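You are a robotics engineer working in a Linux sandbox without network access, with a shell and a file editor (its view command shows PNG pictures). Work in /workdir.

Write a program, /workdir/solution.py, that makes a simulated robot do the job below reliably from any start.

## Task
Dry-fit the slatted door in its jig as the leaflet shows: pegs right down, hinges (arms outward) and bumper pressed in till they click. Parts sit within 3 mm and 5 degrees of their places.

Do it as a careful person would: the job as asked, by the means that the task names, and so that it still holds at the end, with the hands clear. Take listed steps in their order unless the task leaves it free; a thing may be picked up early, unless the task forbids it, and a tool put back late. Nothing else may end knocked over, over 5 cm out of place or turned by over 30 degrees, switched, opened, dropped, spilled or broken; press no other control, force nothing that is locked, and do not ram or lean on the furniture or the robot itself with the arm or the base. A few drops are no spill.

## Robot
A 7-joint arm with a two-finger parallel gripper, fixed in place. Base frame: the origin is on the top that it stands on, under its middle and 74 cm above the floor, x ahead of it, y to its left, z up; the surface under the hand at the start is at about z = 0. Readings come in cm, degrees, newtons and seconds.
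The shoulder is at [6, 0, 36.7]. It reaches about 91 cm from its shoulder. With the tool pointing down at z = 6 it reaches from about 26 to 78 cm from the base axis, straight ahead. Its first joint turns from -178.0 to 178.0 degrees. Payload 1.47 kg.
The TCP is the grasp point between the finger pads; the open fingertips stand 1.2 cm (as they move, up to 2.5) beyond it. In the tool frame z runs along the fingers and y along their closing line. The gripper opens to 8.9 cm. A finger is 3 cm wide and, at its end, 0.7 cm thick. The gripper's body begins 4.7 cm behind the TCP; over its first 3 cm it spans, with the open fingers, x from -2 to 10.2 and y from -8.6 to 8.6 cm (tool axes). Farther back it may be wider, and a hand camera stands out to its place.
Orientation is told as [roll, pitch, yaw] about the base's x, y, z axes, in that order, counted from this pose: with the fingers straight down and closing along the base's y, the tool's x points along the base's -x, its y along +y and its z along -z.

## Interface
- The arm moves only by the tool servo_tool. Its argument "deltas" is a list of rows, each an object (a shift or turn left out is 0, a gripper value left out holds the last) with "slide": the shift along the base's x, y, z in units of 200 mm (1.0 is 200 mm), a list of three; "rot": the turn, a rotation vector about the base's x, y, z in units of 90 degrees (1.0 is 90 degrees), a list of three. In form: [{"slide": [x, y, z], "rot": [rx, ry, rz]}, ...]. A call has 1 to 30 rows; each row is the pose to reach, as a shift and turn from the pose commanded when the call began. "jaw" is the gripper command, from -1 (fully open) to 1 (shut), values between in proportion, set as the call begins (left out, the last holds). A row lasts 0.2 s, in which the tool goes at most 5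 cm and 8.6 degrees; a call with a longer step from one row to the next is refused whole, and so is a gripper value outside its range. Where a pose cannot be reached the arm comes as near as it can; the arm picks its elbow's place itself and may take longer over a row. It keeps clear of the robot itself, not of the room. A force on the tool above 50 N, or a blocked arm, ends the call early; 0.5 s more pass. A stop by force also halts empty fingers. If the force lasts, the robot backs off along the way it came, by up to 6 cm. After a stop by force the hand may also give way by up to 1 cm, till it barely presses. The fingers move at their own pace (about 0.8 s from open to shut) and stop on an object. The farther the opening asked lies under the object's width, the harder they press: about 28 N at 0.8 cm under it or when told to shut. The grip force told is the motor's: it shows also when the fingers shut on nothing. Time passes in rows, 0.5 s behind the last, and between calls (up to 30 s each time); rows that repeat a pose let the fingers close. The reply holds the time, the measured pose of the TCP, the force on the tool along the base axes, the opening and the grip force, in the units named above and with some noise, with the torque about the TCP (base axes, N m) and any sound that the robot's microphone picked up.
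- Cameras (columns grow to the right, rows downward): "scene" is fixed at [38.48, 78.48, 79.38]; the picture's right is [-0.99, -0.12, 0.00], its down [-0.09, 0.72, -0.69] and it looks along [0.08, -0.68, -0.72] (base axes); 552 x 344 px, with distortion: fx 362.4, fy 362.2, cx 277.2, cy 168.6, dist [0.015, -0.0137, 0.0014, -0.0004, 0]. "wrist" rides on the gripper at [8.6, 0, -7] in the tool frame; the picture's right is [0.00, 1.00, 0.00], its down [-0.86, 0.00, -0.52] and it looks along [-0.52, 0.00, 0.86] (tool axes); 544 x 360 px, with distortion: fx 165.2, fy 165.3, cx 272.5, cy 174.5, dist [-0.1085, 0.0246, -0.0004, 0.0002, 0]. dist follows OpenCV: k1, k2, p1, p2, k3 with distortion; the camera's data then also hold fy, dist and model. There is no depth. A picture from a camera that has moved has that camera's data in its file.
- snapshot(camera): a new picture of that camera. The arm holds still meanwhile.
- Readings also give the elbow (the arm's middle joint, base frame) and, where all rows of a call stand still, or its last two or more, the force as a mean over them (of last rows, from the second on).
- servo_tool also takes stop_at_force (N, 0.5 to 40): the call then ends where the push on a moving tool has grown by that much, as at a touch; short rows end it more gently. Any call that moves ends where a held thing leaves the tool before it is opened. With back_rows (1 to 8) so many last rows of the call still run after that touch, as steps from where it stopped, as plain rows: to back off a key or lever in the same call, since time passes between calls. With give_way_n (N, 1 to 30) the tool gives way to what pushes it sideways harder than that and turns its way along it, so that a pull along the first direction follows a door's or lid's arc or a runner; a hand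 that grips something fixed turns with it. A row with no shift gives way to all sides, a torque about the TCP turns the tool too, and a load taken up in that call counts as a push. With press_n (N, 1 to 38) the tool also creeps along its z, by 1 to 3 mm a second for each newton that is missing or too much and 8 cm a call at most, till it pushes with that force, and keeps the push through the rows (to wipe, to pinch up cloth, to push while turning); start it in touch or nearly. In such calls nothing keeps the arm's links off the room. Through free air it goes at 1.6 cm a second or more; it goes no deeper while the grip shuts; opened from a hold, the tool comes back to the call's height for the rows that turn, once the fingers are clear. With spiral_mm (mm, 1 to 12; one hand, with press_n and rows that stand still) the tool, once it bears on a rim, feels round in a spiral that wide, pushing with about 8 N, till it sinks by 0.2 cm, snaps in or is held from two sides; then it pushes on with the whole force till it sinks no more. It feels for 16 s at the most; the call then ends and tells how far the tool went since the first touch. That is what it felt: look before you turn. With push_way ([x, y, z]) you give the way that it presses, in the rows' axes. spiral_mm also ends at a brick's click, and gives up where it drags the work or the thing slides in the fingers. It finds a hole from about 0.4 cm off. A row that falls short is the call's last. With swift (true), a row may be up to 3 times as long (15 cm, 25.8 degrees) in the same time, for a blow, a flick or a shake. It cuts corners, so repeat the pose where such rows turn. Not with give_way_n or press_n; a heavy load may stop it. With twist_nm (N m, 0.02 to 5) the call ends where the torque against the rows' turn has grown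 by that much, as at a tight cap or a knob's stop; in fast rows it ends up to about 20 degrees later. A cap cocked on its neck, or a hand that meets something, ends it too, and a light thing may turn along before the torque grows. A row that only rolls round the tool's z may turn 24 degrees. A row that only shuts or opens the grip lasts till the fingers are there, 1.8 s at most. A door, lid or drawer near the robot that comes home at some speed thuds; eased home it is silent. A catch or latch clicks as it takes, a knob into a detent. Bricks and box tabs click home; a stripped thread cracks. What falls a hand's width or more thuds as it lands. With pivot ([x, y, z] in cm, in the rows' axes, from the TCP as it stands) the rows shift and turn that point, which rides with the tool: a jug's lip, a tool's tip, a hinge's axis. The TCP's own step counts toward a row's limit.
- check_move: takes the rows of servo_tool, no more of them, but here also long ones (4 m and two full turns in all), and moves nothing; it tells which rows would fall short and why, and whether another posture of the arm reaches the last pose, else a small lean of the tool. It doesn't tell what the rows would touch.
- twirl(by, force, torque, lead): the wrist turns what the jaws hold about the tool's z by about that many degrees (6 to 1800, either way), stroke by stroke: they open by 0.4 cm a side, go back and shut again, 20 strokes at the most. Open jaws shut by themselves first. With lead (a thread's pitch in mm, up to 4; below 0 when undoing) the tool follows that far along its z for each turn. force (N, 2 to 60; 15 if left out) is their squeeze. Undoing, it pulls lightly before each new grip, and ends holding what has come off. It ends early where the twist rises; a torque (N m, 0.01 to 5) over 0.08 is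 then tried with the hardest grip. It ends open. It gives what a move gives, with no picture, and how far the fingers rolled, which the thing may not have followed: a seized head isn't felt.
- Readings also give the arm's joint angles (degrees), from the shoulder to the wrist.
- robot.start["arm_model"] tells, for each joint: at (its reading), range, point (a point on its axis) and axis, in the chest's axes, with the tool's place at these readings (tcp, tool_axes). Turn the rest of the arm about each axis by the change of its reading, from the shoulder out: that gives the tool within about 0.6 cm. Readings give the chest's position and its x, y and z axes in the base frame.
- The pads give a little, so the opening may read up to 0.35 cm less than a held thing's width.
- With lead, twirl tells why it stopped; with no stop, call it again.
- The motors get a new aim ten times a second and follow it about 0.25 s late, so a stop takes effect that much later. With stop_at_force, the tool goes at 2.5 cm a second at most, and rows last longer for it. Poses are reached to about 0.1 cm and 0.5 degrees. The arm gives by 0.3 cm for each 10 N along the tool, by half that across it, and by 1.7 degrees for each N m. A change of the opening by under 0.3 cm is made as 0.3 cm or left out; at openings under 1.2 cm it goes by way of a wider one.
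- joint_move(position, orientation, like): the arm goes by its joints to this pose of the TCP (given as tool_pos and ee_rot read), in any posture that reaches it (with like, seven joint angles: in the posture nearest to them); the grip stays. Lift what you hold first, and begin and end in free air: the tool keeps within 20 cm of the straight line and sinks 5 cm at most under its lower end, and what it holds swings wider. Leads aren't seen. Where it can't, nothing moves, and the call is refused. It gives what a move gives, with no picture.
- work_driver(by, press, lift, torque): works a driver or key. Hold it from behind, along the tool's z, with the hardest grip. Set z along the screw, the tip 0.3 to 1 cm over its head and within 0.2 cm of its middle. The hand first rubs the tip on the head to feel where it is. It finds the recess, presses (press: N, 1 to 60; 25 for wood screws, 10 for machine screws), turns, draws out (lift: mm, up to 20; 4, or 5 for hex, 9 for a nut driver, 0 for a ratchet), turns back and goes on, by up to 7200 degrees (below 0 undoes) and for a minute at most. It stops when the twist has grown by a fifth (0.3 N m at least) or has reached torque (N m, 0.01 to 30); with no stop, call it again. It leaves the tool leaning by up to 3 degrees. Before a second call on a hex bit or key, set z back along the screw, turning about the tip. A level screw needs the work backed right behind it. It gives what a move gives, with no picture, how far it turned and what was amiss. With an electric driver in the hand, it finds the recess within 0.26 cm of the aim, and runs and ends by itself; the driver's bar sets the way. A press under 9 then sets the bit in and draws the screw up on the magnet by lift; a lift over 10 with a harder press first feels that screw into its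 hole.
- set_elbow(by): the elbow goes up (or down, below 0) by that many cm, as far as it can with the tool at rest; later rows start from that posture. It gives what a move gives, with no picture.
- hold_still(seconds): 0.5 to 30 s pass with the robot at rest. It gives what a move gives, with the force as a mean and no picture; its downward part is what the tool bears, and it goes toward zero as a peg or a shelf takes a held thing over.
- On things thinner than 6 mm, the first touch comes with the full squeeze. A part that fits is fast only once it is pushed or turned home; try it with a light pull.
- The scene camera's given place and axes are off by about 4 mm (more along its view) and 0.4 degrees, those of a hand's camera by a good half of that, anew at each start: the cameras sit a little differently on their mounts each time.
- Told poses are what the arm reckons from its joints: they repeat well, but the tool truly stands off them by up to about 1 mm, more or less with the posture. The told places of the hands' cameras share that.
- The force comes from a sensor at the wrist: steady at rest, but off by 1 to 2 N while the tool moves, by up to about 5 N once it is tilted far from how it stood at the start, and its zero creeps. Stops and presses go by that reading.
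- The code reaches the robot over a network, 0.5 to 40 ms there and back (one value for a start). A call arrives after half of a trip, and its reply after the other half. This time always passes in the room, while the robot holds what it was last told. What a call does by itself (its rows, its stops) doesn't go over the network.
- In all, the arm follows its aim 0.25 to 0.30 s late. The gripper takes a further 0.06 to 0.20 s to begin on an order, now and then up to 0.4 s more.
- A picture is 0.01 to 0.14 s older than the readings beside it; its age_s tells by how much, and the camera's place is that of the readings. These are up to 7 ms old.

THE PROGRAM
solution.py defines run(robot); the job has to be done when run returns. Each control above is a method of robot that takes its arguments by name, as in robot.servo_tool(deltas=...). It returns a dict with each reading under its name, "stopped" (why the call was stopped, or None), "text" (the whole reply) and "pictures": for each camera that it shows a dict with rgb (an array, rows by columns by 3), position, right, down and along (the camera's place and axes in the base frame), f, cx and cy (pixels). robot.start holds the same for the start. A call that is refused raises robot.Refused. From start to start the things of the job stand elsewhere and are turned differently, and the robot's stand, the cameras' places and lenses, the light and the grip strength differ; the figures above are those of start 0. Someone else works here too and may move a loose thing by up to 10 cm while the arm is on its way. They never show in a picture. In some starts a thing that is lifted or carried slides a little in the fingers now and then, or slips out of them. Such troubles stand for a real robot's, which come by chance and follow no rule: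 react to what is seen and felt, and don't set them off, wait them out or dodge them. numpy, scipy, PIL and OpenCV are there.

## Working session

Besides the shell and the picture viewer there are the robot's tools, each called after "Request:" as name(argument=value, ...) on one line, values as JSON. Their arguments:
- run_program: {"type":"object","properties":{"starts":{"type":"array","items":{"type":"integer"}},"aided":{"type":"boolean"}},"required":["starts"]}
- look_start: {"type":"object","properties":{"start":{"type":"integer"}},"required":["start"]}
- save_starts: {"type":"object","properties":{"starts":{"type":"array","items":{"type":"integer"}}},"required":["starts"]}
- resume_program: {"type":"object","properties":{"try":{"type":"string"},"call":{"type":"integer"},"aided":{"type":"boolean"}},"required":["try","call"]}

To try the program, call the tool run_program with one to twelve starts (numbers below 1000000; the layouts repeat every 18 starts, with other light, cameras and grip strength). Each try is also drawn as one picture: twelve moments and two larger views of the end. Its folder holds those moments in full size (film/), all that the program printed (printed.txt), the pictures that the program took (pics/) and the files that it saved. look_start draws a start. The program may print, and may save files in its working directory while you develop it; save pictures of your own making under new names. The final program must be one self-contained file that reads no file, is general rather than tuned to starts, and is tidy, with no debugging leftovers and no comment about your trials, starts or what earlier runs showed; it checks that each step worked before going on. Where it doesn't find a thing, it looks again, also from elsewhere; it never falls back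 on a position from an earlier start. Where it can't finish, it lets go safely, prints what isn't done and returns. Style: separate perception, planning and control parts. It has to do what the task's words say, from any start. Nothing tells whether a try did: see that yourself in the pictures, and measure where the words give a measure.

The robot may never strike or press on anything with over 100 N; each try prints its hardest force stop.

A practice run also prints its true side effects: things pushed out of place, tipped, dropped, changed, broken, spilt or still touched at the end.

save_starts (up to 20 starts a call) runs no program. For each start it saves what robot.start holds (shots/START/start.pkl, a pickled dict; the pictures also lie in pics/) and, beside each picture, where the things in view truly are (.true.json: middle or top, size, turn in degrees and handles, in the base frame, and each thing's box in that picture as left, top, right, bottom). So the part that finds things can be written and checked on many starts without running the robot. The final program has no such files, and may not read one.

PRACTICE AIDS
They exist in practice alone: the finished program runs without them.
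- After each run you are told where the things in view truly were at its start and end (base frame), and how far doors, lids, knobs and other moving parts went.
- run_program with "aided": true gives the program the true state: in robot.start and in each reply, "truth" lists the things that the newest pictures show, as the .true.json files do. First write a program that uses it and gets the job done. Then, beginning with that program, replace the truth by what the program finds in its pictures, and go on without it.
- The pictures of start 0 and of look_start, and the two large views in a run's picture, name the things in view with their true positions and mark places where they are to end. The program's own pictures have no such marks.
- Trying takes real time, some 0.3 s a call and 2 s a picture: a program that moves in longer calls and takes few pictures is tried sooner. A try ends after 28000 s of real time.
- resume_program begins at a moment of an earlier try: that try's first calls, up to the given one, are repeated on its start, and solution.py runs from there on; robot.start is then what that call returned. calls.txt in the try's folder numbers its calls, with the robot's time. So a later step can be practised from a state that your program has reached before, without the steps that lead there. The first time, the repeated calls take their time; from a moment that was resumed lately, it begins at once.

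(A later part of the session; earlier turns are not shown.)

```bash
cd /workdir && cat src/00_base.py src/10_shape.py src/12_parts.py
```

```text
"""Dry-fits the slatted door in its jig: stiles, rails, pegs, slats, hinges, bumper.

Lengths are in cm, angles in degrees, poses are 4 x 4 matrices in the robot's base frame.
The jig's frame has x from the hinge side to the bumper side and y along the stiles.
"""
import copy
import itertools

import cv2
import numpy as np
from scipy.linalg import block_diag
from scipy.spatial import cKDTree
from scipy.spatial.transform import Rotation

# ======================================================================================
# Geometry
# ======================================================================================

X, Y, Z = np.eye(3)


def unit(v):
    v = np.asarray(v, float)
    return v / np.maximum(np.linalg.norm(v, axis=-1, keepdims=True), 1e-12)


def shift(x=0.0, y=0.0, z=0.0):
    pose = np.eye(4)
    pose[:3, 3] = x, y, z
    return pose


def turn(axis, degrees):
    return twist(np.r_[0, 0, 0, unit(axis) * np.radians(degrees)])


def twist(step):
    """The pose of a shift (first three values) and a rotation vector in radians."""
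    pose = shift(*step[:3])
    pose[:3, :3] = cv2.Rodrigues(np.array(step[3:], float))[0]
    return pose


def frame(x_axis, z_axis, origin=(0, 0, 0)):
    """The pose with this z axis whose x axis lies nearest to the given one."""
    z_axis = unit(z_axis)
    y_axis = unit(np.cross(z_axis, x_axis))
    pose = shift(*origin)
    pose[:3, :3] = np.c_[np.cross(y_axis, z_axis), y_axis, z_axis]
    return pose


def inverse(pose):
    result = np.eye(4)
    result[:3, :3] = pose[:3, :3].T
    result[:3, 3] = -pose[:3, :3].T @ pose[:3, 3]
    return result


def apply(pose, points):
    return np.asarray(points, float) @ pose[:3, :3].T + pose[:3, 3]


def moved(pose, step):
    """The pose shifted and turned about its own origin, along and about the base axes."""
    result = pose.copy()
    result[:3, :3] = twist(step)[:3, :3] @ pose[:3, :3]
    result[:3, 3] += step[:3]
    return result


def difference(pose, start):
    """The step for which moved(start, step) is pose."""
    rotation = Rotation.from_matrix(pose[:3, :3] @ start[:3, :3].T).as_rotvec()
    return np.r_[pose[:3, 3] - start[:3, 3], rotation]


def gap(pose, other):
    """The distance and the angle between two poses."""
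    step = difference(pose, other)
    return np.linalg.norm(step[:3]), np.degrees(np.linalg.norm(step[3:]))


def raised(pose, height):
    return shift(z=height) @ pose


def heading(vector):
    return np.degrees(np.arctan2(vector[1], vector[0]))


def lean(vector):
    """The angle between a direction and straight up."""
    return np.degrees(np.arccos(np.clip(unit(vector)[2], -1, 1)))


def wrap(degrees):
    return (degrees + 180) % 360 - 180


# ======================================================================================
# Perception: the shapes of the things
# ======================================================================================

def patch(x0, x1, y0, y1, z, step=1.0):
    """Points spread over a level rectangle."""
    xs, ys = (np.linspace(a, b, int(abs(b - a) / step) + 1) for a, b in ((x0, x1), (y0, y1)))
    return np.array([(x, y, z) for x in xs for y in ys])


def box_points(box, step):
    """Points spread over a box's faces."""
    axes = [np.linspace(a, b, int(np.ceil(abs(b - a) / step)) + 1) for a, b in np.reshape(box, (3, 2))]
    grid = np.stack(np.meshgrid(*axes), -1).reshape(-1, 3)
    return grid[((grid == grid.min(0)) | (grid == grid.max(0))).any(1)]


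class Solid:
    """A union of boxes (x0, x1, y0, y1, z0, z1) and upright cylinders (x, y, radius, z0, z1),
    less the bores, which are given like the cylinders."""

    def __init__(self, boxes=(), rounds=(), bores=()):
        self.boxes = np.sort(np.array(boxes, float).reshape(-1, 3, 2), axis=2)
        self.rounds, self.bores = (np.array(each, float).reshape(-1, 5) for each in (rounds, bores))
        bounds = [*self.boxes, *([(x - r, x + r), (y - r, y + r), (a, b)] for x, y, r, a, b in self.rounds)]
        self.low, self.high = np.min(bounds, axis=(0, 2)), np.max(bounds, axis=(0, 2))
        self.corners = np.array(list(itertools.product(*zip(self.low, self.high))))
        self.middle, self.radius = (self.low + self.high) / 2, np.linalg.norm(self.high - self.low) / 2

    def distance(self, points):
        """Each point's distance from the solid; below zero inside."""
        def nearest(over):
            each = np.linalg.norm(np.maximum(over, 0), axis=-1) + np.minimum(over.max(-1), 0)
            return each.min(1, initial=np.inf)

        def over_rounds(x, y, radius, low, high):
            radial = np.hypot(points[:, :1] - x, points[:, 1:2] - y) - radius
            return np.stack([radial, np.maximum(low - points[:, 2:], points[:, 2:] - high)], -1)

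        over_boxes = np.maximum(self.boxes[:, :, 0] - points[:, None], points[:, None] - self.boxes[:, :, 1])
        whole = np.minimum(nearest(over_boxes), nearest(over_rounds(*self.rounds.T)))
        return np.maximum(whole, -nearest(over_rounds(*self.bores.T[:4], np.inf)))

    def skin(self, step):
        """Points spread over the solid's faces."""
        pieces = [box_points(box, step) for box in self.boxes]
        for x, y, radius, low, high in self.rounds:
            angles = np.radians(np.arange(0, 360, 15))
            ring = np.c_[x + radius * np.cos(angles), y + radius * np.sin(angles), 0 * angles]
            pieces += [ring + z * Z for z in np.linspace(low, high, int((high - low) / step) + 2)]
        return np.concatenate(pieces)

    def hides(self, points, eye):
        """Whether the solid lies between each point and the eye."""
        ray = eye - points
        ray = np.where(np.abs(ray) < 1e-9, 1e-9, ray)
        hidden = np.zeros(len(points), bool)
        a, b = (self.low - points) / ray, (self.high - points) / ray
        near = np.maximum(np.minimum(a, b).max(1), 0) < np.minimum(np.maximum(a, b).min(1), 1)
        if not near.any():
            return hidden
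        points, ray = points[near, None], ray[near, None]
        if len(self.boxes):
            a, b = (self.boxes[:, :, 0] - points) / ray, (self.boxes[:, :, 1] - points) / ray
            hit = np.maximum(np.minimum(a, b).max(2), 0) < np.minimum(np.maximum(a, b).min(2), 1)
            hidden[near] = hit.any(1)
        if len(self.rounds):
            offset = points[..., :2] - self.rounds[:, :2]
            square = (ray[..., :2] ** 2).sum(-1)
            middle = -(offset * ray[..., :2]).sum(-1) / square
            half = np.sqrt(np.maximum(middle ** 2 - ((offset ** 2).sum(-1) - self.rounds[:, 2] ** 2) / square, 0))
            a, b = ((self.rounds[:, k] - points[..., 2]) / ray[..., 2] for k in (3, 4))
            enter = np.maximum(np.maximum(np.minimum(a, b), middle - half), 0)
            hidden[near] |= (enter < np.minimum(np.minimum(np.maximum(a, b), middle + half), 1)).any(1)
        return hidden


class Shape(Solid):
    """A solid with its edges, and with circles (middle, normal, radius) drawn on it for screw heads.
    paint lists (colour, points that show it); twins are the turns that leave the shape as it is.
    Edges under floor lie in shadow and tell nothing."""

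    def __init__(self, boxes=(), rounds=(), bores=(), circles=(), paint=(), twins=(), step=0.3, floor=-np.inf):
        super().__init__(boxes, rounds, bores)
        self.step, self.paint, self.twins = step, paint, [np.eye(4), *twins]
        self.is_round = not len(self.boxes)
        pieces = [self._box_edges(box) for box in self.boxes]
        for x, y, radius, low, high in self.rounds:
            for z, side in ((low, -1), (high, 1)):
                points, along, out = self._ring((x, y, z), Z, radius)
                pieces.append(self._creases(points, along, out, np.tile(side * Z, (len(out), 1))))
        plain = sum(len(piece[0]) for piece in pieces)
        mouths = [((x, y, high), Z, radius) for x, y, radius, _, high in self.bores]
        for middle, normal, radius in [*mouths, *circles]:
            points, along, out = self._ring(middle, normal, radius)
            pieces.append((points, along, np.tile(normal, (len(out), 1))))
        points, along, out = (np.concatenate(column) for column in zip(*pieces))
        keep = np.unique(np.round(np.c_[points / step * 1.5, np.abs(along)]), axis=0, return_index=True)[1]
        keep = np.sort(keep)
        self.points, self.along, self.out = points[keep], along[keep], out[keep]
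        self.telling = np.where(keep < plain, 1.0, 12 * step) * (self.points[:, 2] > floor)
        self.cloud = self.skin(3 * step)

    def _ring(self, middle, normal, radius):
        count = max(16, int(2 * np.pi * radius / self.step))
        angle = np.arange(count) * 2 * np.pi / count
        axes = frame(np.roll(normal, 1), normal)[:3, :3]
        out = np.c_[np.cos(angle), np.sin(angle)] @ axes[:, :2].T
        return middle + radius * out, np.cross(normal, out), out

    def _box_edges(self, box):
        edges = []
        for axis in range(3):
            first, second = (axis + 1) % 3, (axis + 2) % 3
            count = int((box[axis, 1] - box[axis, 0]) / self.step)
            for i, j in itertools.product((0, 1), repeat=2):
                points = np.zeros((count, 3))
                points[:, axis] = np.interp(np.arange(count) + 0.5, (0, count), box[axis])
                points[:, first], points[:, second] = box[first, i], box[second, j]
                ones = np.ones((count, 1))
                axes = np.eye(3)
                edges.append(self._creases(points, ones * axes[axis], ones * axes[first] * (2 * i - 1),
                                           ones * axes[second] * (2 * j - 1)))
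        return [np.concatenate(column) for column in zip(*edges)]

    def _creases(self, points, along, first, second):
        """Keeps the points at which the whole solid has an edge, with the way out of it."""
        ways = np.stack([first + second, first - second, second - first, -first - second], 1)
        free = self.distance((points[:, None] + 0.01 * ways).reshape(-1, 3)).reshape(-1, 4) > 0
        keep = free.sum(1) % 2 == 1
        return points[keep], along[keep], unit((ways * free[..., None]).sum(1)[keep])

    def apart(self, pose, other):
        """How far the shape's corners lie apart at two poses, whichever way round it is taken."""
        corners = self.corners * (Z if self.is_round else 1)
        return min(np.linalg.norm(apply(pose @ twin, corners) - apply(other, corners), axis=1).max()
                   for twin in self.twins)

    def edges(self, eye):
        """The edge points that show from the eye, their directions, their ways out and how telling they are."""
        pieces = [(self.points, self.along, self.out, self.telling)]
        for x, y, radius, low, high in self.rounds:
            away = np.hypot(eye[0] - x, eye[1] - y)
            if away > 1.5 * radius:
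                count = max(3, int((high - low) / self.step))
                heights = np.interp(np.arange(count) + 0.5, (0, count), (low, high))
                for side in (-1, 1):
                    angle = np.arctan2(eye[1] - y, eye[0] - x) + side * np.arccos(radius / away)
                    out = np.tile((np.cos(angle), np.sin(angle), 0), (count, 1))
                    points = radius * out + (x, y, 0) + heights[:, None] * Z
                    pieces.append((points, np.tile(Z, (count, 1)), out, np.ones(count)))
        points, along, out, telling = (np.concatenate(column) for column in zip(*pieces))
        shown = ~self.hides(points + 0.012 * out, eye)
        return points[shown], along[shown], out[shown], telling[shown]


SLAT_ROWS = (-8.35, -4.175, 0.0, 4.175, 8.35)
HALF_TURN = turn(Z, 180)


def stile_shape(holes):
    """A stile with its notches toward +x and its laps open upward."""
    boxes = [(-2.5, 2.5, -16, 16, -0.9, -0.3), (-2.5, 1.5, -11.45, 11.45, -0.3, 0.9),
             (-2.5, 2.5, -16, -11.45, -0.3, 0), (-2.5, 2.5, 11.45, 16, -0.3, 0)]
    ends = np.r_[-11.45, np.add.outer(SLAT_ROWS, (-1.05, 1.05)).ravel(), 11.45]
    boxes += [(1.5, 2.5, a, b, -0.3, 0.9) for a, b in ends.reshape(-1, 2)]
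    bores = [(0, y, 0.51, -2, 0) for y in (-13.75, 13.75)] + [(*hole, -0.3, 0.9) for hole in holes]
    return Shape(boxes, bores=bores,
                 paint=[("oak", np.r_[patch(-2, 1, -5, 5, 0.9, 1.5), patch(-1.5, 1.5, -15, 15, 0.3, 3)])])


def jig_shape():
    boxes = [(-14, 14, -18, 18, 0, 2), (-6.92, 6.92, -11.42, 11.42, 2, 2.58)]
    for x, y in itertools.product((-1, 1), repeat=2):
        boxes += [(12.08 * x, 13.62 * x, 8.45 * y, 15 * y, 2, 2.62), (4.45 * x, 11.5 * x, 16.08 * y, 17.58 * y, 2, 2.62)]
    fences = np.r_[patch(-12.85, -12.85, 9.5, 14, 2.6), patch(-10.5, -5.5, 16.8, 16.8, 2.6)]
    paint = [("red", fences), ("red", fences * (1, -1, 1)), ("grey", patch(-5, 5, -10, 10, 2.6, 4)),
             ("fibre", np.r_[patch(-9.5, -9.5, -14, 14, 2, 3), patch(9.5, 9.5, -14, 14, 2, 3)])]
    return Shape(boxes, paint=paint, step=0.4, floor=0.1)


JIG = jig_shape()
HINGE_STILE = stile_shape([(-0.7, y, 1.32) for y in (-7.8, 7.8)])
BUMPER_STILE = stile_shape([(-0.6, 0, 0.52)])
RAIL = Shape([(-12, 12, -2.25, 2.25, 0, 0.9), (-6.95, 6.95, -2.25, 2.25, -0.9, 0)],
             bores=[(x, 0, 0.51, -2, 0.9) for x in (-9.5, 9.5)],
             paint=[("oak", patch(-11, 11, -1.4, 1.4, 0.9, 2))], twins=[HALF_TURN])
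SLAT = Shape([(-7.95, 7.95, -1, 1, -0.58, 0.58)], paint=[("walnut", patch(-7.4, 7.4, -0.5, 0.5, 0.6))],
             twins=[HALF_TURN, turn(X, 180), turn(Y, 180)])
PEG = Shape(rounds=[(0, 0, 0.47, -1.8, 1.8)], paint=[("beech", np.outer(np.linspace(-0.3, 1.6, 6), Z))],
            twins=[turn(X, 180)], step=0.15)
HINGE = Shape([(0.48, 1.83, -2.28, 2.28, 0.02, 0.2), (-1.05, 0.18, -0.62, 0.62, 0.1, 5.03),
               (-1.42, -1.2, -1.54, 1.54, 2.78, 4.42)], [(0, 0, 1.2, -0.95, 0.12)],
              circles=[((1.13, y, 0.24), Z, 0.31) for y in (-1.73, 1.73)]
              + [((0.28, 0, z), X, 0.33) for z in (2.48, 4.26)],
              paint=[("steel", np.r_[patch(1.2, 1.2, -1.2, 1.2, 0.2, 0.6), [(-0.4, 0, z) for z in (1.5, 3, 4.5, 5)]])],
              step=0.15)
BUMPER = Shape(rounds=[(0, 0, 0.78, 0.02, 0.98), (0, 0, 0.47, -0.9, 0.02)],
               paint=[("black", np.r_[patch(-0.3, 0.3, -0.3, 0.3, 0.35, 0.3), patch(-0.3, 0.3, -0.3, 0.3, 0.7, 0.3)])],
               step=0.12)
SLAT_BOARD = Shape([(-13, 13, -16, 16, 0, 1.2), (-12, 4, -6, -3, 1.2, 2.5), (-11, 12, -14.5, -8.5, 1.2, 2.5)],
                   bores=[(x, -4.5, 0.53, 1.2, 2.5) for x in (-10, -6, -2, 2)]
                   + [(x, -11.5, radius, 1.2, 2.5) for x, radius in ((-7.5, 1.35), (1.5, 1.35), (9, 0.55))],
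                   paint=[("green", np.r_[patch(-12, 12, -7.2, -7.2, 1.2, 2), patch(6, 12, -6, -2, 1.2, 2)]),
                          ("fibre", np.r_[patch(-10, 11, -14, -9, 2.5, 3), patch(-11, 3, -5.5, -3.5, 2.5, 2)])],
                   step=0.4, floor=0.1)
FRAME_BOARD = Shape([(-15, 15, -17, 17, 0, 1.2)], paint=[("green", patch(-14, 14, -16, 16, 1.2, 4))],
                    twins=[HALF_TURN], step=0.4, floor=0.1)


class Body:
    """A shape at a pose."""

    def __init__(self, shape, pose):
        self.shape, self.pose = shape, pose

    @property
    def place(self):
        return self.pose[:3, 3]

    def distance(self, points, within=3.0):
        """Each point's distance from the body; told only roughly where it is over within."""
        local = apply(inverse(self.pose), points)
        result = np.maximum(self.shape.low - local, local - self.shape.high).max(1)
        near = result < within
        if near.any():
            result[near] = self.shape.distance(local[near])
        return result

    def hides(self, points, eye):
        back = inverse(self.pose)
        return self.shape.hides(apply(back, points), apply(back, eye))


def finger_reach(opening):
    """How far the fingertips stand beyond the TCP at this opening."""
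    return float(np.interp(opening, (0, 1, 2, 3.5, 5, 6, 7, 8, 8.9),
                           (2.43, 2.49, 2.51, 2.46, 2.3, 2.12, 1.88, 1.56, 1.22)))
```

```bash
cd /workdir && cat src/20_view.py src/25_search.py
```

```text
# ======================================================================================
# Perception: pictures, and fitting shapes to their edges
# ======================================================================================

class Mount:
    """How a camera truly sits, relative to its told pose, and the tint in which it shows grey."""

    def __init__(self):
        self.pose, self.grey = np.eye(4), np.array([0.02, -0.06])


def hand_shadow(opening):
    """A solid that covers the hand as its own camera sees it."""
    tip, half = finger_reach(opening), opening / 2
    boxes = [(-4, 3.9, -9, 9, -14, -5.4)]
    for side in (-1, 1):
        boxes += [(-1.65, 1.65, side * (half - 0.08), side * (half + 0.85), tip - 4.5, tip + 0.15),
                  (-1.2, 1.2, side * half, side * (half + 1.45), tip - 4.5, tip - 0.6),
                  (-2, 2, side * min(half - 0.1, 1.5), side * (half + 2.2), -9, tip - 4.6),
                  (-2, 2, side * (half - 0.1), side * (half + 2.2), -9, tip - 3.5),
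                  (-2, 2, side * half, side * 9, -9, tip - 4.6)]
    return Solid(boxes)


class View:
    """A picture with its camera. tool and opening are given for the camera on the hand.
    drift takes the poses that the arm reckoned for this picture to where they truly were."""

    def __init__(self, picture, mount, tool=None, opening=None):
        self.rgb, self.mount, self.tool, self.drift = picture["rgb"], mount, tool, np.eye(4)
        self.told = frame(picture["right"], picture["along"], picture["position"])
        self.focal = np.array([picture["f"], picture.get("fy", picture["f"])])
        self.centre = np.array([picture["cx"], picture["cy"]])
        self.lens = np.array(picture.get("dist", np.zeros(5)), float)
        self.smooth = cv2.GaussianBlur(self.rgb.astype(np.float32), (0, 0), 0.7)
        self.slopes = [cv2.Sobel(self.smooth, -1, i, 1 - i, scale=1 / 8) for i in (1, 0)]
        self.light = cv2.GaussianBlur(self.smooth.mean(2), (0, 0), 2.5) + 40
        self.shadow = None if tool is None else hand_shadow(opening)

    @property
    def hand(self):
        return self.shadow and Body(self.shadow, self.drift @ self.tool)

    @property
    def pose(self):
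        return self.drift @ self.told @ self.mount.pose

    @property
    def eye(self):
        return self.pose[:3, 3]

    def pixels_of_local(self, local):
        depth = np.maximum(local[..., 2], 1e-3)
        x, y = local[..., 0] / depth, local[..., 1] / depth
        k1, k2, p1, p2, k3 = self.lens
        r2 = np.minimum(x * x + y * y, 50)
        gain = 1 + r2 * (k1 + r2 * (k2 + r2 * k3))
        bent = np.stack([x * gain + 2 * p1 * x * y + p2 * (r2 + 2 * x * x),
                         y * gain + p1 * (r2 + 2 * y * y) + 2 * p2 * x * y], -1)
        return bent * self.focal + self.centre

    def pixels(self, points):
        return self.pixels_of_local(apply(inverse(self.pose), points))

    def inside(self, pixels, margin=4):
        return ((pixels > margin) & (pixels < np.array(self.rgb.shape[1::-1]) - 1 - margin)).all(-1)

    def clear(self, parts=(), fixtures=()):
        """The mask of the pixels that show neither the hand, nor the parts, nor the fixtures' edges."""
        mask = np.zeros(self.rgb.shape[:2], np.uint8)
        mask[2:-2, 2:-2] = 1
        clouds = [apply(self.hand.pose, box_points(box, 1.5)) for box in self.shadow.boxes] if self.hand else []
        for part in parts:
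            points = apply(part.pose, part.shape.points + 0.1 * part.shape.out)
            rank = np.argsort(part.shape.points[:, np.argmax(part.shape.high - part.shape.low)])
            clouds += [points[rank[int(a * len(rank)):int((a + 0.4) * len(rank))]] for a in (0, 0.2, 0.4, 0.6)]
        for cloud in clouds:
            local = apply(inverse(self.pose), cloud)
            pixels = self.pixels_of_local(local[local[:, 2] > 0.4 * np.linalg.norm(local, axis=1)])
            if len(pixels):
                cv2.fillConvexPoly(mask, cv2.convexHull(np.round(pixels).astype(np.int32)), 0)
        for fixture in fixtures:
            points, pixels, normals, _ = self.outline(fixture)
            length = 0.6 * fixture.shape.step * self.focal[0] / np.linalg.norm(points - self.eye, axis=1)
            runs = normals[:, ::-1] * (1, -1) * length[:, None]
            cv2.polylines(mask, np.round(np.stack([pixels - runs, pixels + runs], 1)).astype(np.int32), False, 0, 3)
        return mask

    def sees(self, points, others=()):
        """Whether the points are in the picture and behind neither the hand nor the others."""
        seen = self.inside(self.pixels(points))
        for body in ([self.hand] if self.hand else []) + list(others):
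            if seen.any():
                seen[seen] = ~body.hides(points[seen], self.eye)
        return seen

    def outline(self, body, others=()):
        """The body's visible edge points, their pixels, the edges' normals there and how telling they are."""
        points, along, out, telling = body.shape.edges(apply(inverse(body.pose), self.eye))
        axes = body.pose[:3, :3].T
        points, along, out = apply(body.pose, points), along @ axes, out @ axes
        seen = self.sees(points + 0.06 * out, [other for other in others if other is not body])
        points, along, telling = points[seen], along[seen], telling[seen]
        pixels = self.pixels(points)
        run = self.pixels(points + 0.01 * along) - pixels
        across = np.linalg.norm(run, axis=1) > 0.002 * self.focal[0] / np.linalg.norm(points - self.eye, axis=1)
        return points[across], pixels[across], unit(run[across, ::-1] * (1, -1)), telling[across]

    def contrast(self, pixels, normals, offsets):
        """The strength of edges across the normals, at these offsets from the pixels."""
        spots = (pixels[:, None] + offsets[:, None] * normals[:, None]).astype(np.float32)
        dx, dy = (cv2.remap(slope, spots, None, cv2.INTER_CUBIC) for slope in self.slopes)
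        nx, ny = normals[:, 0, None, None], normals[:, 1, None, None]
        power = ((dx * nx + dy * ny) ** 2 - (dx * ny - dy * nx) ** 2).mean(-1)
        return np.sqrt(np.maximum(power, 0)) / cv2.remap(self.light, pixels[:, None].astype(np.float32), None,
                                                         cv2.INTER_LINEAR, borderMode=cv2.BORDER_REPLICATE)

    def nearest_edges(self, pixels, normals, reach):
        """The offset to the likeliest edge along each normal, and how clear it is (0 to 1)."""
        offsets = np.arange(-reach - 1, reach + 1.01, 0.5)
        strength = self.contrast(pixels, normals, offsets)
        inner = strength[:, 2:-2]
        peaks = (inner >= strength[:, 1:-3]) & (inner > strength[:, 3:-1])
        clear = inner ** 2 / (inner ** 2 + 0.025 ** 2)
        best = (peaks * clear * np.sqrt(inner) * np.exp(-(offsets[2:-2] / reach) ** 2 * 1.5)).argmax(1)
        rows = np.arange(len(pixels))
        before, at, after = (strength[rows, best + k] for k in (0, 2, 4))
        fine = np.clip(0.5 * (before - after) / np.minimum(before - 2 * at + after, -1e-6), -0.5, 0.5)
        return offsets[best + 2] + fine, clear[rows, best] * peaks[rows, best]


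def crowded(pixels, normals, span=3.5):
    """Marks edge points that have another edge running alongside, too close to tell apart."""
    marks = np.zeros(len(pixels), bool)
    i, j = cKDTree(pixels).query_pairs(span + 1, output_type="ndarray").T
    across = np.abs(((pixels[i] - pixels[j]) * normals[i]).sum(1))
    close = (np.abs((normals[i] * normals[j]).sum(1)) > 0.97) & (across > 0.6) & (across < span)
    marks[i[close]] = marks[j[close]] = True
    return marks


def measure_edges(view, body, others, reach):
    """Pairs the body's edges with the picture's: points in the body's frame, normals, targets, weights."""
    points, pixels, normals, telling = view.outline(body, others)
    if len(points) < 3:
        return None
    offsets, weights = view.nearest_edges(pixels, normals, reach)
    weights = weights * np.where(crowded(pixels, normals), 0.15, 1.0) * (telling > 0)
    return apply(inverse(body.pose), points), normals, (pixels * normals).sum(1) + offsets, weights


def edge_errors(view, body, pairs):
    """The pairs' errors in pixels, with their derivatives by the body's and by the camera's steps."""
    points, normals, targets, _ = pairs
    points = apply(body.pose, points)
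    local = apply(inverse(view.pose), points)
    at = (view.pixels_of_local(local + 1e-3 * np.r_[np.zeros((1, 3)), np.eye(3)][:, None]) * normals).sum(-1)
    slope = (at[1:] - at[0]).T / 1e-3
    world = slope @ view.pose[:3, :3].T
    return targets - at[0], np.c_[world, np.cross(points - body.place, world)], -np.c_[slope, np.cross(local, slope)]


def spread(across, up, tilt, spin):
    """The stiffness of a belief in a pose, from its deviations in cm and degrees."""
    return np.diag(1 / np.array([across, across, up, *np.radians([tilt, tilt, spin])]) ** 2)


def least_squares(terms, scale, stiffness, offset):
    """One robust step. terms are (errors, derivatives, weights); offset is the way gone from the belief."""
    normal, pull = stiffness.copy(), -stiffness @ offset
    for errors, rows, weights in terms:
        weights = weights / (1 + (errors / scale) ** 2) ** 2 * min(1.0, 1 / scale) * 0.5
        normal += rows.T @ (rows * weights[:, None])
        pull += rows.T @ (errors * weights)
    return np.linalg.solve(normal, pull)


def fit(body, views, belief, reaches=(6, 3, 2), others=()):
    """Moves the body till its edges lie on those of the views."""
    start = body.pose
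    for reach in reaches:
        found = [(view, measure_edges(view, body, others, reach)) for view in views]
        for scale in (0.6 * reach, 0.4 * reach, 0.3 * reach):
            terms = [(*edge_errors(view, body, pairs)[:2], pairs[3]) for view, pairs in found if pairs]
            body.pose = moved(body.pose, least_squares(terms, scale, belief, difference(body.pose, start)))


def register(view, landmarks, others):
    """Sets the view's drift so that it shows the landmarks where they are known to be."""
    reckoned, offset = view.told @ view.mount.pose, np.zeros(6)
    for reach in (3, 2):
        found = [(body, measure_edges(view, body, others, reach)) for body in landmarks]
        for scale in (0.5 * reach, 0.3 * reach):
            terms = [(*edge_errors(view, body, pairs)[::2], pairs[3]) for body, pairs in found if pairs]
            offset += least_squares(terms, scale, spread(0.03, 0.03, 0.04, 0.04), offset)
            view.drift = reckoned @ twist(offset) @ inverse(reckoned)


def calibrate(mount, bodies, sightings, scales):
    """Moves the bodies and the mount to agree with the sightings: (view, body, pairs)."""
    starts = [body.pose for body in bodies] + [np.eye(4)]
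    stiffness = block_diag(*[spread(2, 0.15, 0.15, 3)] * len(bodies), spread(0.3, 0.3, 0.3, 0.3))
    for scale in scales:
        terms = []
        for view, body, pairs in sightings:
            if pairs:
                errors, by_body, by_mount = edge_errors(view, body, pairs)
                rows = np.zeros((len(errors), len(starts), 6))
                rows[:, bodies.index(body)], rows[:, -1] = by_body, by_mount
                terms.append((errors, rows.reshape(len(errors), -1), pairs[3]))
        offset = np.concatenate([difference(each.pose, start) for each, start in zip([*bodies, mount], starts)])
        *steps, mount_step = least_squares(terms, scale, stiffness, offset).reshape(-1, 6)
        for body, step in zip(bodies, steps):
            body.pose = moved(body.pose, step)
        mount.pose = mount.pose @ twist(mount_step)


def lengthwise(headings, weights):
    """Marks the edges that run about the commonest way."""
    commonest = np.degrees(np.angle(np.sum(weights * np.exp(2j * np.radians(headings))))) / 2
    return np.abs(wrap(2 * (headings - commonest))) < 60


def balanced(along, across):
    """One score from those of a shape's lengthwise and other edges: mere parallel lines get little."""
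    return along ** 0.6 * across ** 0.4


def support(body, views, others=(), masks=None):
    """The share of the body's edges that the views bear out. Outside the masks an edge proves little."""
    totals, counts = np.zeros(2), np.ones(2)
    for k, view in enumerate(views):
        _, pixels, normals, telling = view.outline(body, others)
        if len(pixels) >= 3:
            offsets, clear = view.nearest_edges(pixels, normals, 2)
            borne = clear * np.exp(-(offsets / 1.3) ** 2)
            if masks:
                columns, rows = np.round(pixels).astype(int).T
                borne = np.where(masks[k][rows, columns], borne, 0.5 * borne)
            along = lengthwise(heading(normals.T), telling)
            groups = np.array([along, ~along]) * telling
            totals, counts = totals + groups @ borne, counts + groups.sum(1)
    return balanced(*(totals / counts))


# ======================================================================================
# Perception: searching a stretch of the bench for a shape
# ======================================================================================

UPRIGHT = np.eye(4)
FLAT = spread(1.5, 0.02, 0.03, 4)

# Log ratios red/green and blue/green against neutral grey, and their tolerance.
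COLOURS = {"grey": (-0.01, 0.0, 0.07), "fibre": (0.17, -0.24, 0.09), "red": (0.62, -0.07, 0.25),
           "oak": (0.14, -0.25, 0.09), "walnut": (0.27, -0.19, 0.1), "green": (-0.14, -0.09, 0.07),
           "beech": (0.37, -0.52, 0.15), "steel": (0.04, -0.06, 0.11), "black": (0.01, -0.02, 0.15)}


def tint(rgb):
    return np.log((rgb[..., ::2] + 4) / (rgb[..., 1:2] + 4))


def likeness(view, rgb, colour):
    """How well these pixels match a colour, from 0 to 1."""
    *wanted, tolerance = COLOURS[colour]
    match = np.exp(-0.5 * ((tint(rgb) - view.mount.grey - wanted) ** 2).sum(-1) / tolerance ** 2)
    if colour == "black":
        match = match / (1 + (rgb.mean(-1) / 70) ** 6)
    return match


def colours_at(view, points):
    return cv2.remap(view.smooth, view.pixels(points)[None].astype(np.float32), None, cv2.INTER_LINEAR)[0]


def colour_match(body, views, others=()):
    """How well the body's faces show their colours in the views, from 0 to 1."""
    shares = []
    for colour, points in body.shape.paint:
        points, found = apply(body.pose, points), []
        for view in views:
            seen = view.sees(points, [other for other in others if other is not body])
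            if seen.any():
                found.append(likeness(view, colours_at(view, points[seen]), colour))
        if found:
            shares.append(np.concatenate(found).mean())
    return float(np.mean(shares)) if shares else 0.0


def bare_table(spots):
    return np.zeros(spots.shape[:-1])


class Chart:
    """What the views show of a level stretch of the bench besides the known things, as maps at any height."""

    def __init__(self, views, origin, limits, cell, margin, parts=(), fixtures=()):
        self.views, self.origin, self.cell = views, origin, cell
        self.masks = [view.clear(parts, fixtures) for view in views]
        self.border = int(margin / cell) + 2
        self.xs, self.ys = (np.arange(a - self.border * cell, b + self.border * cell, cell)
                            for a, b in np.reshape(limits, (2, 2)))
        self.layer = max(0.4, 1.5 * cell)
        self._flat, self._maps = {}, {}

    def _flattened(self, level):
        if level not in self._flat:
            grid = apply(self.origin, np.stack(np.broadcast_arrays(self.xs, self.ys[:, None], level * self.layer), -1))
            self._flat[level] = []
            for view, mask in zip(self.views, self.masks):
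                pixels = view.pixels(grid).astype(np.float32)
                clear = cv2.remap(mask, pixels, None, cv2.INTER_NEAREST) > 0
                rates = [np.linalg.norm(np.gradient(pixels, axis=k), axis=-1) for k in (0, 1)]
                rate = np.sqrt(rates[0] * rates[1]) + 1e-6
                if clear.any():
                    blur = max(0.1, 0.4 * float(np.percentile(rate[clear], 70)) - 0.4)
                    rgb = cv2.remap(cv2.GaussianBlur(view.smooth, (0, 0), blur), pixels, None, cv2.INTER_LINEAR,
                                    borderMode=cv2.BORDER_REPLICATE)
                    self._flat[level].append((view, rgb, np.minimum(rate, 1), clear * rate))
        return self._flat[level]

    def _blend(self, level, measure):
        """The views' mean, which counts for less where only one of them shows the place."""
        flat = self._flattened(level)
        weights = [weight for *_, weight in flat] + [np.full((len(self.ys), len(self.xs)), 1e-3)]
        total = np.sum(weights, axis=0) + 0.6 * np.max(weights, axis=0)
        return sum(measure(view, rgb, rate) * weight for view, rgb, rate, weight in flat) / total

    @staticmethod
    def _edge_field(view, rgb, rate):
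        dx, dy = (cv2.Sobel(rgb, -1, i, 1 - i, scale=1 / 8) for i in (1, 0))
        light = cv2.GaussianBlur(rgb.mean(2), (0, 0), 2) + 40
        field = ((dx + 1j * dy) ** 2).mean(2) / (light * rate) ** 2
        return field / (np.abs(field) + 0.03 ** 2)

    def map(self, level, what):
        """The map of a colour, or of edges that run in one of twelve directions."""
        if (level, what) not in self._maps:
            if what in COLOURS:
                values = self._blend(level, lambda view, rgb, rate: likeness(view, rgb, what))
            elif what == "edges":
                values = self._blend(level, self._edge_field)
            else:
                values = np.maximum(-(self.map(level, "edges") * np.exp(-2j * np.pi * what / 12)).real, 0)
            self._maps[level, what] = values.astype(np.complex64 if what == "edges" else np.float32)
        return self._maps[level, what]

    def _mean_at(self, points, kinds, window):
        """For each place in the window, the mean of the maps at these points around it."""
        left, top, width, height = window
        spots = np.round(points / (self.cell, self.cell, self.layer)).astype(int) + (left, top, 0)
        spots = {(*spot, kind) for spot, kind in zip(spots.tolist(), kinds)}
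        total = np.zeros((height, width), np.float32)
        for i, j, level, kind in spots:
            total += self.map(level, kind)[j:j + height, i:i + width]
        return total / max(len(spots), 1)

    def _floors(self, ground, slack):
        """The heights to lie on, each with its window and the places in it that are near that height."""
        inner = slice(self.border, -self.border)
        heights = ground(np.stack(np.meshgrid(self.xs[inner], self.ys[inner]), -1))
        for height in np.unique(heights):
            places = cv2.dilate((heights == height).astype(np.uint8), np.ones((2 * int(slack / self.cell) + 1,) * 2))
            left, top, across, down = cv2.boundingRect(places)
            yield height, (left + self.border, top + self.border, across, down), places[top:top + down, left:left + across]

    def search(self, shape, rests, spins, count, apart, ground=bare_table):
        """The best poses of the shape, lying on the ground in one of the rests, spun by one of the angles."""
        found = []
        for (height, window, places), rest in itertools.product(self._floors(ground, 0.3 * shape.radius), rests):
            points, along, _, telling = shape.edges(apply(inverse(rest), (0, 0, 1e3)))
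            along = along @ rest[:3, :3].T
            chosen = np.flatnonzero((np.abs(along[:, 2]) < 0.8) & (telling > 0))[::max(1, len(points) // 200)]
            points, headings = points[chosen], heading(along[chosen].T)
            group = lengthwise(headings, 1)
            for spin in spins[:1] if shape.is_round and rest[2, 2] > 0.9 else spins:
                pose = turn(Z, spin) @ raised(rest, height)
                ways = np.round((headings + spin) / 15).astype(int) % 12
                edges = [self._mean_at(apply(pose, points[some]), ways[some].tolist(), window) for some in (group, ~group)]
                colours = [self._mean_at(apply(pose, spots), itertools.repeat(colour), window)
                           for colour, spots in shape.paint]
                score = balanced(*edges) * (0.1 + np.mean(colours, axis=0)) * places
                peaks = np.argwhere((score == cv2.dilate(score, np.ones((7, 7), np.uint8))) & (score > 0.02))
                for j, i in peaks[np.argsort(-score[tuple(peaks.T)])[:count]]:
                    found.append((score[j, i], self.origin @ shift(self.xs[i + window[0]], self.ys[j + window[1]]) @ pose))
        best = []
        for score, pose in sorted(found, key=lambda entry: -entry[0])[:200 * count]:
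            if len(best) < count and all(apart(pose, other) for _, other in best):
                best.append((score, pose))
        return best


def find_fixture(shape, views, origin, limits, spins, cell=0.25):
    """The likeliest pose of a flat shape that stands on the table, as a body; None if there is no sign of it."""
    chart = Chart(views, origin, limits, cell, shape.radius)
    found = chart.search(shape, [UPRIGHT], spins, 4, lambda pose, other: shape.apart(pose, other) > 3 * cell)
    bodies = [Body(shape, pose) for _, pose in found]
    for body in bodies:
        fit(body, views, FLAT, (5, 3, 2))
    return max(bodies, key=lambda body: support(body, views) * colour_match(body, views), default=None)
```

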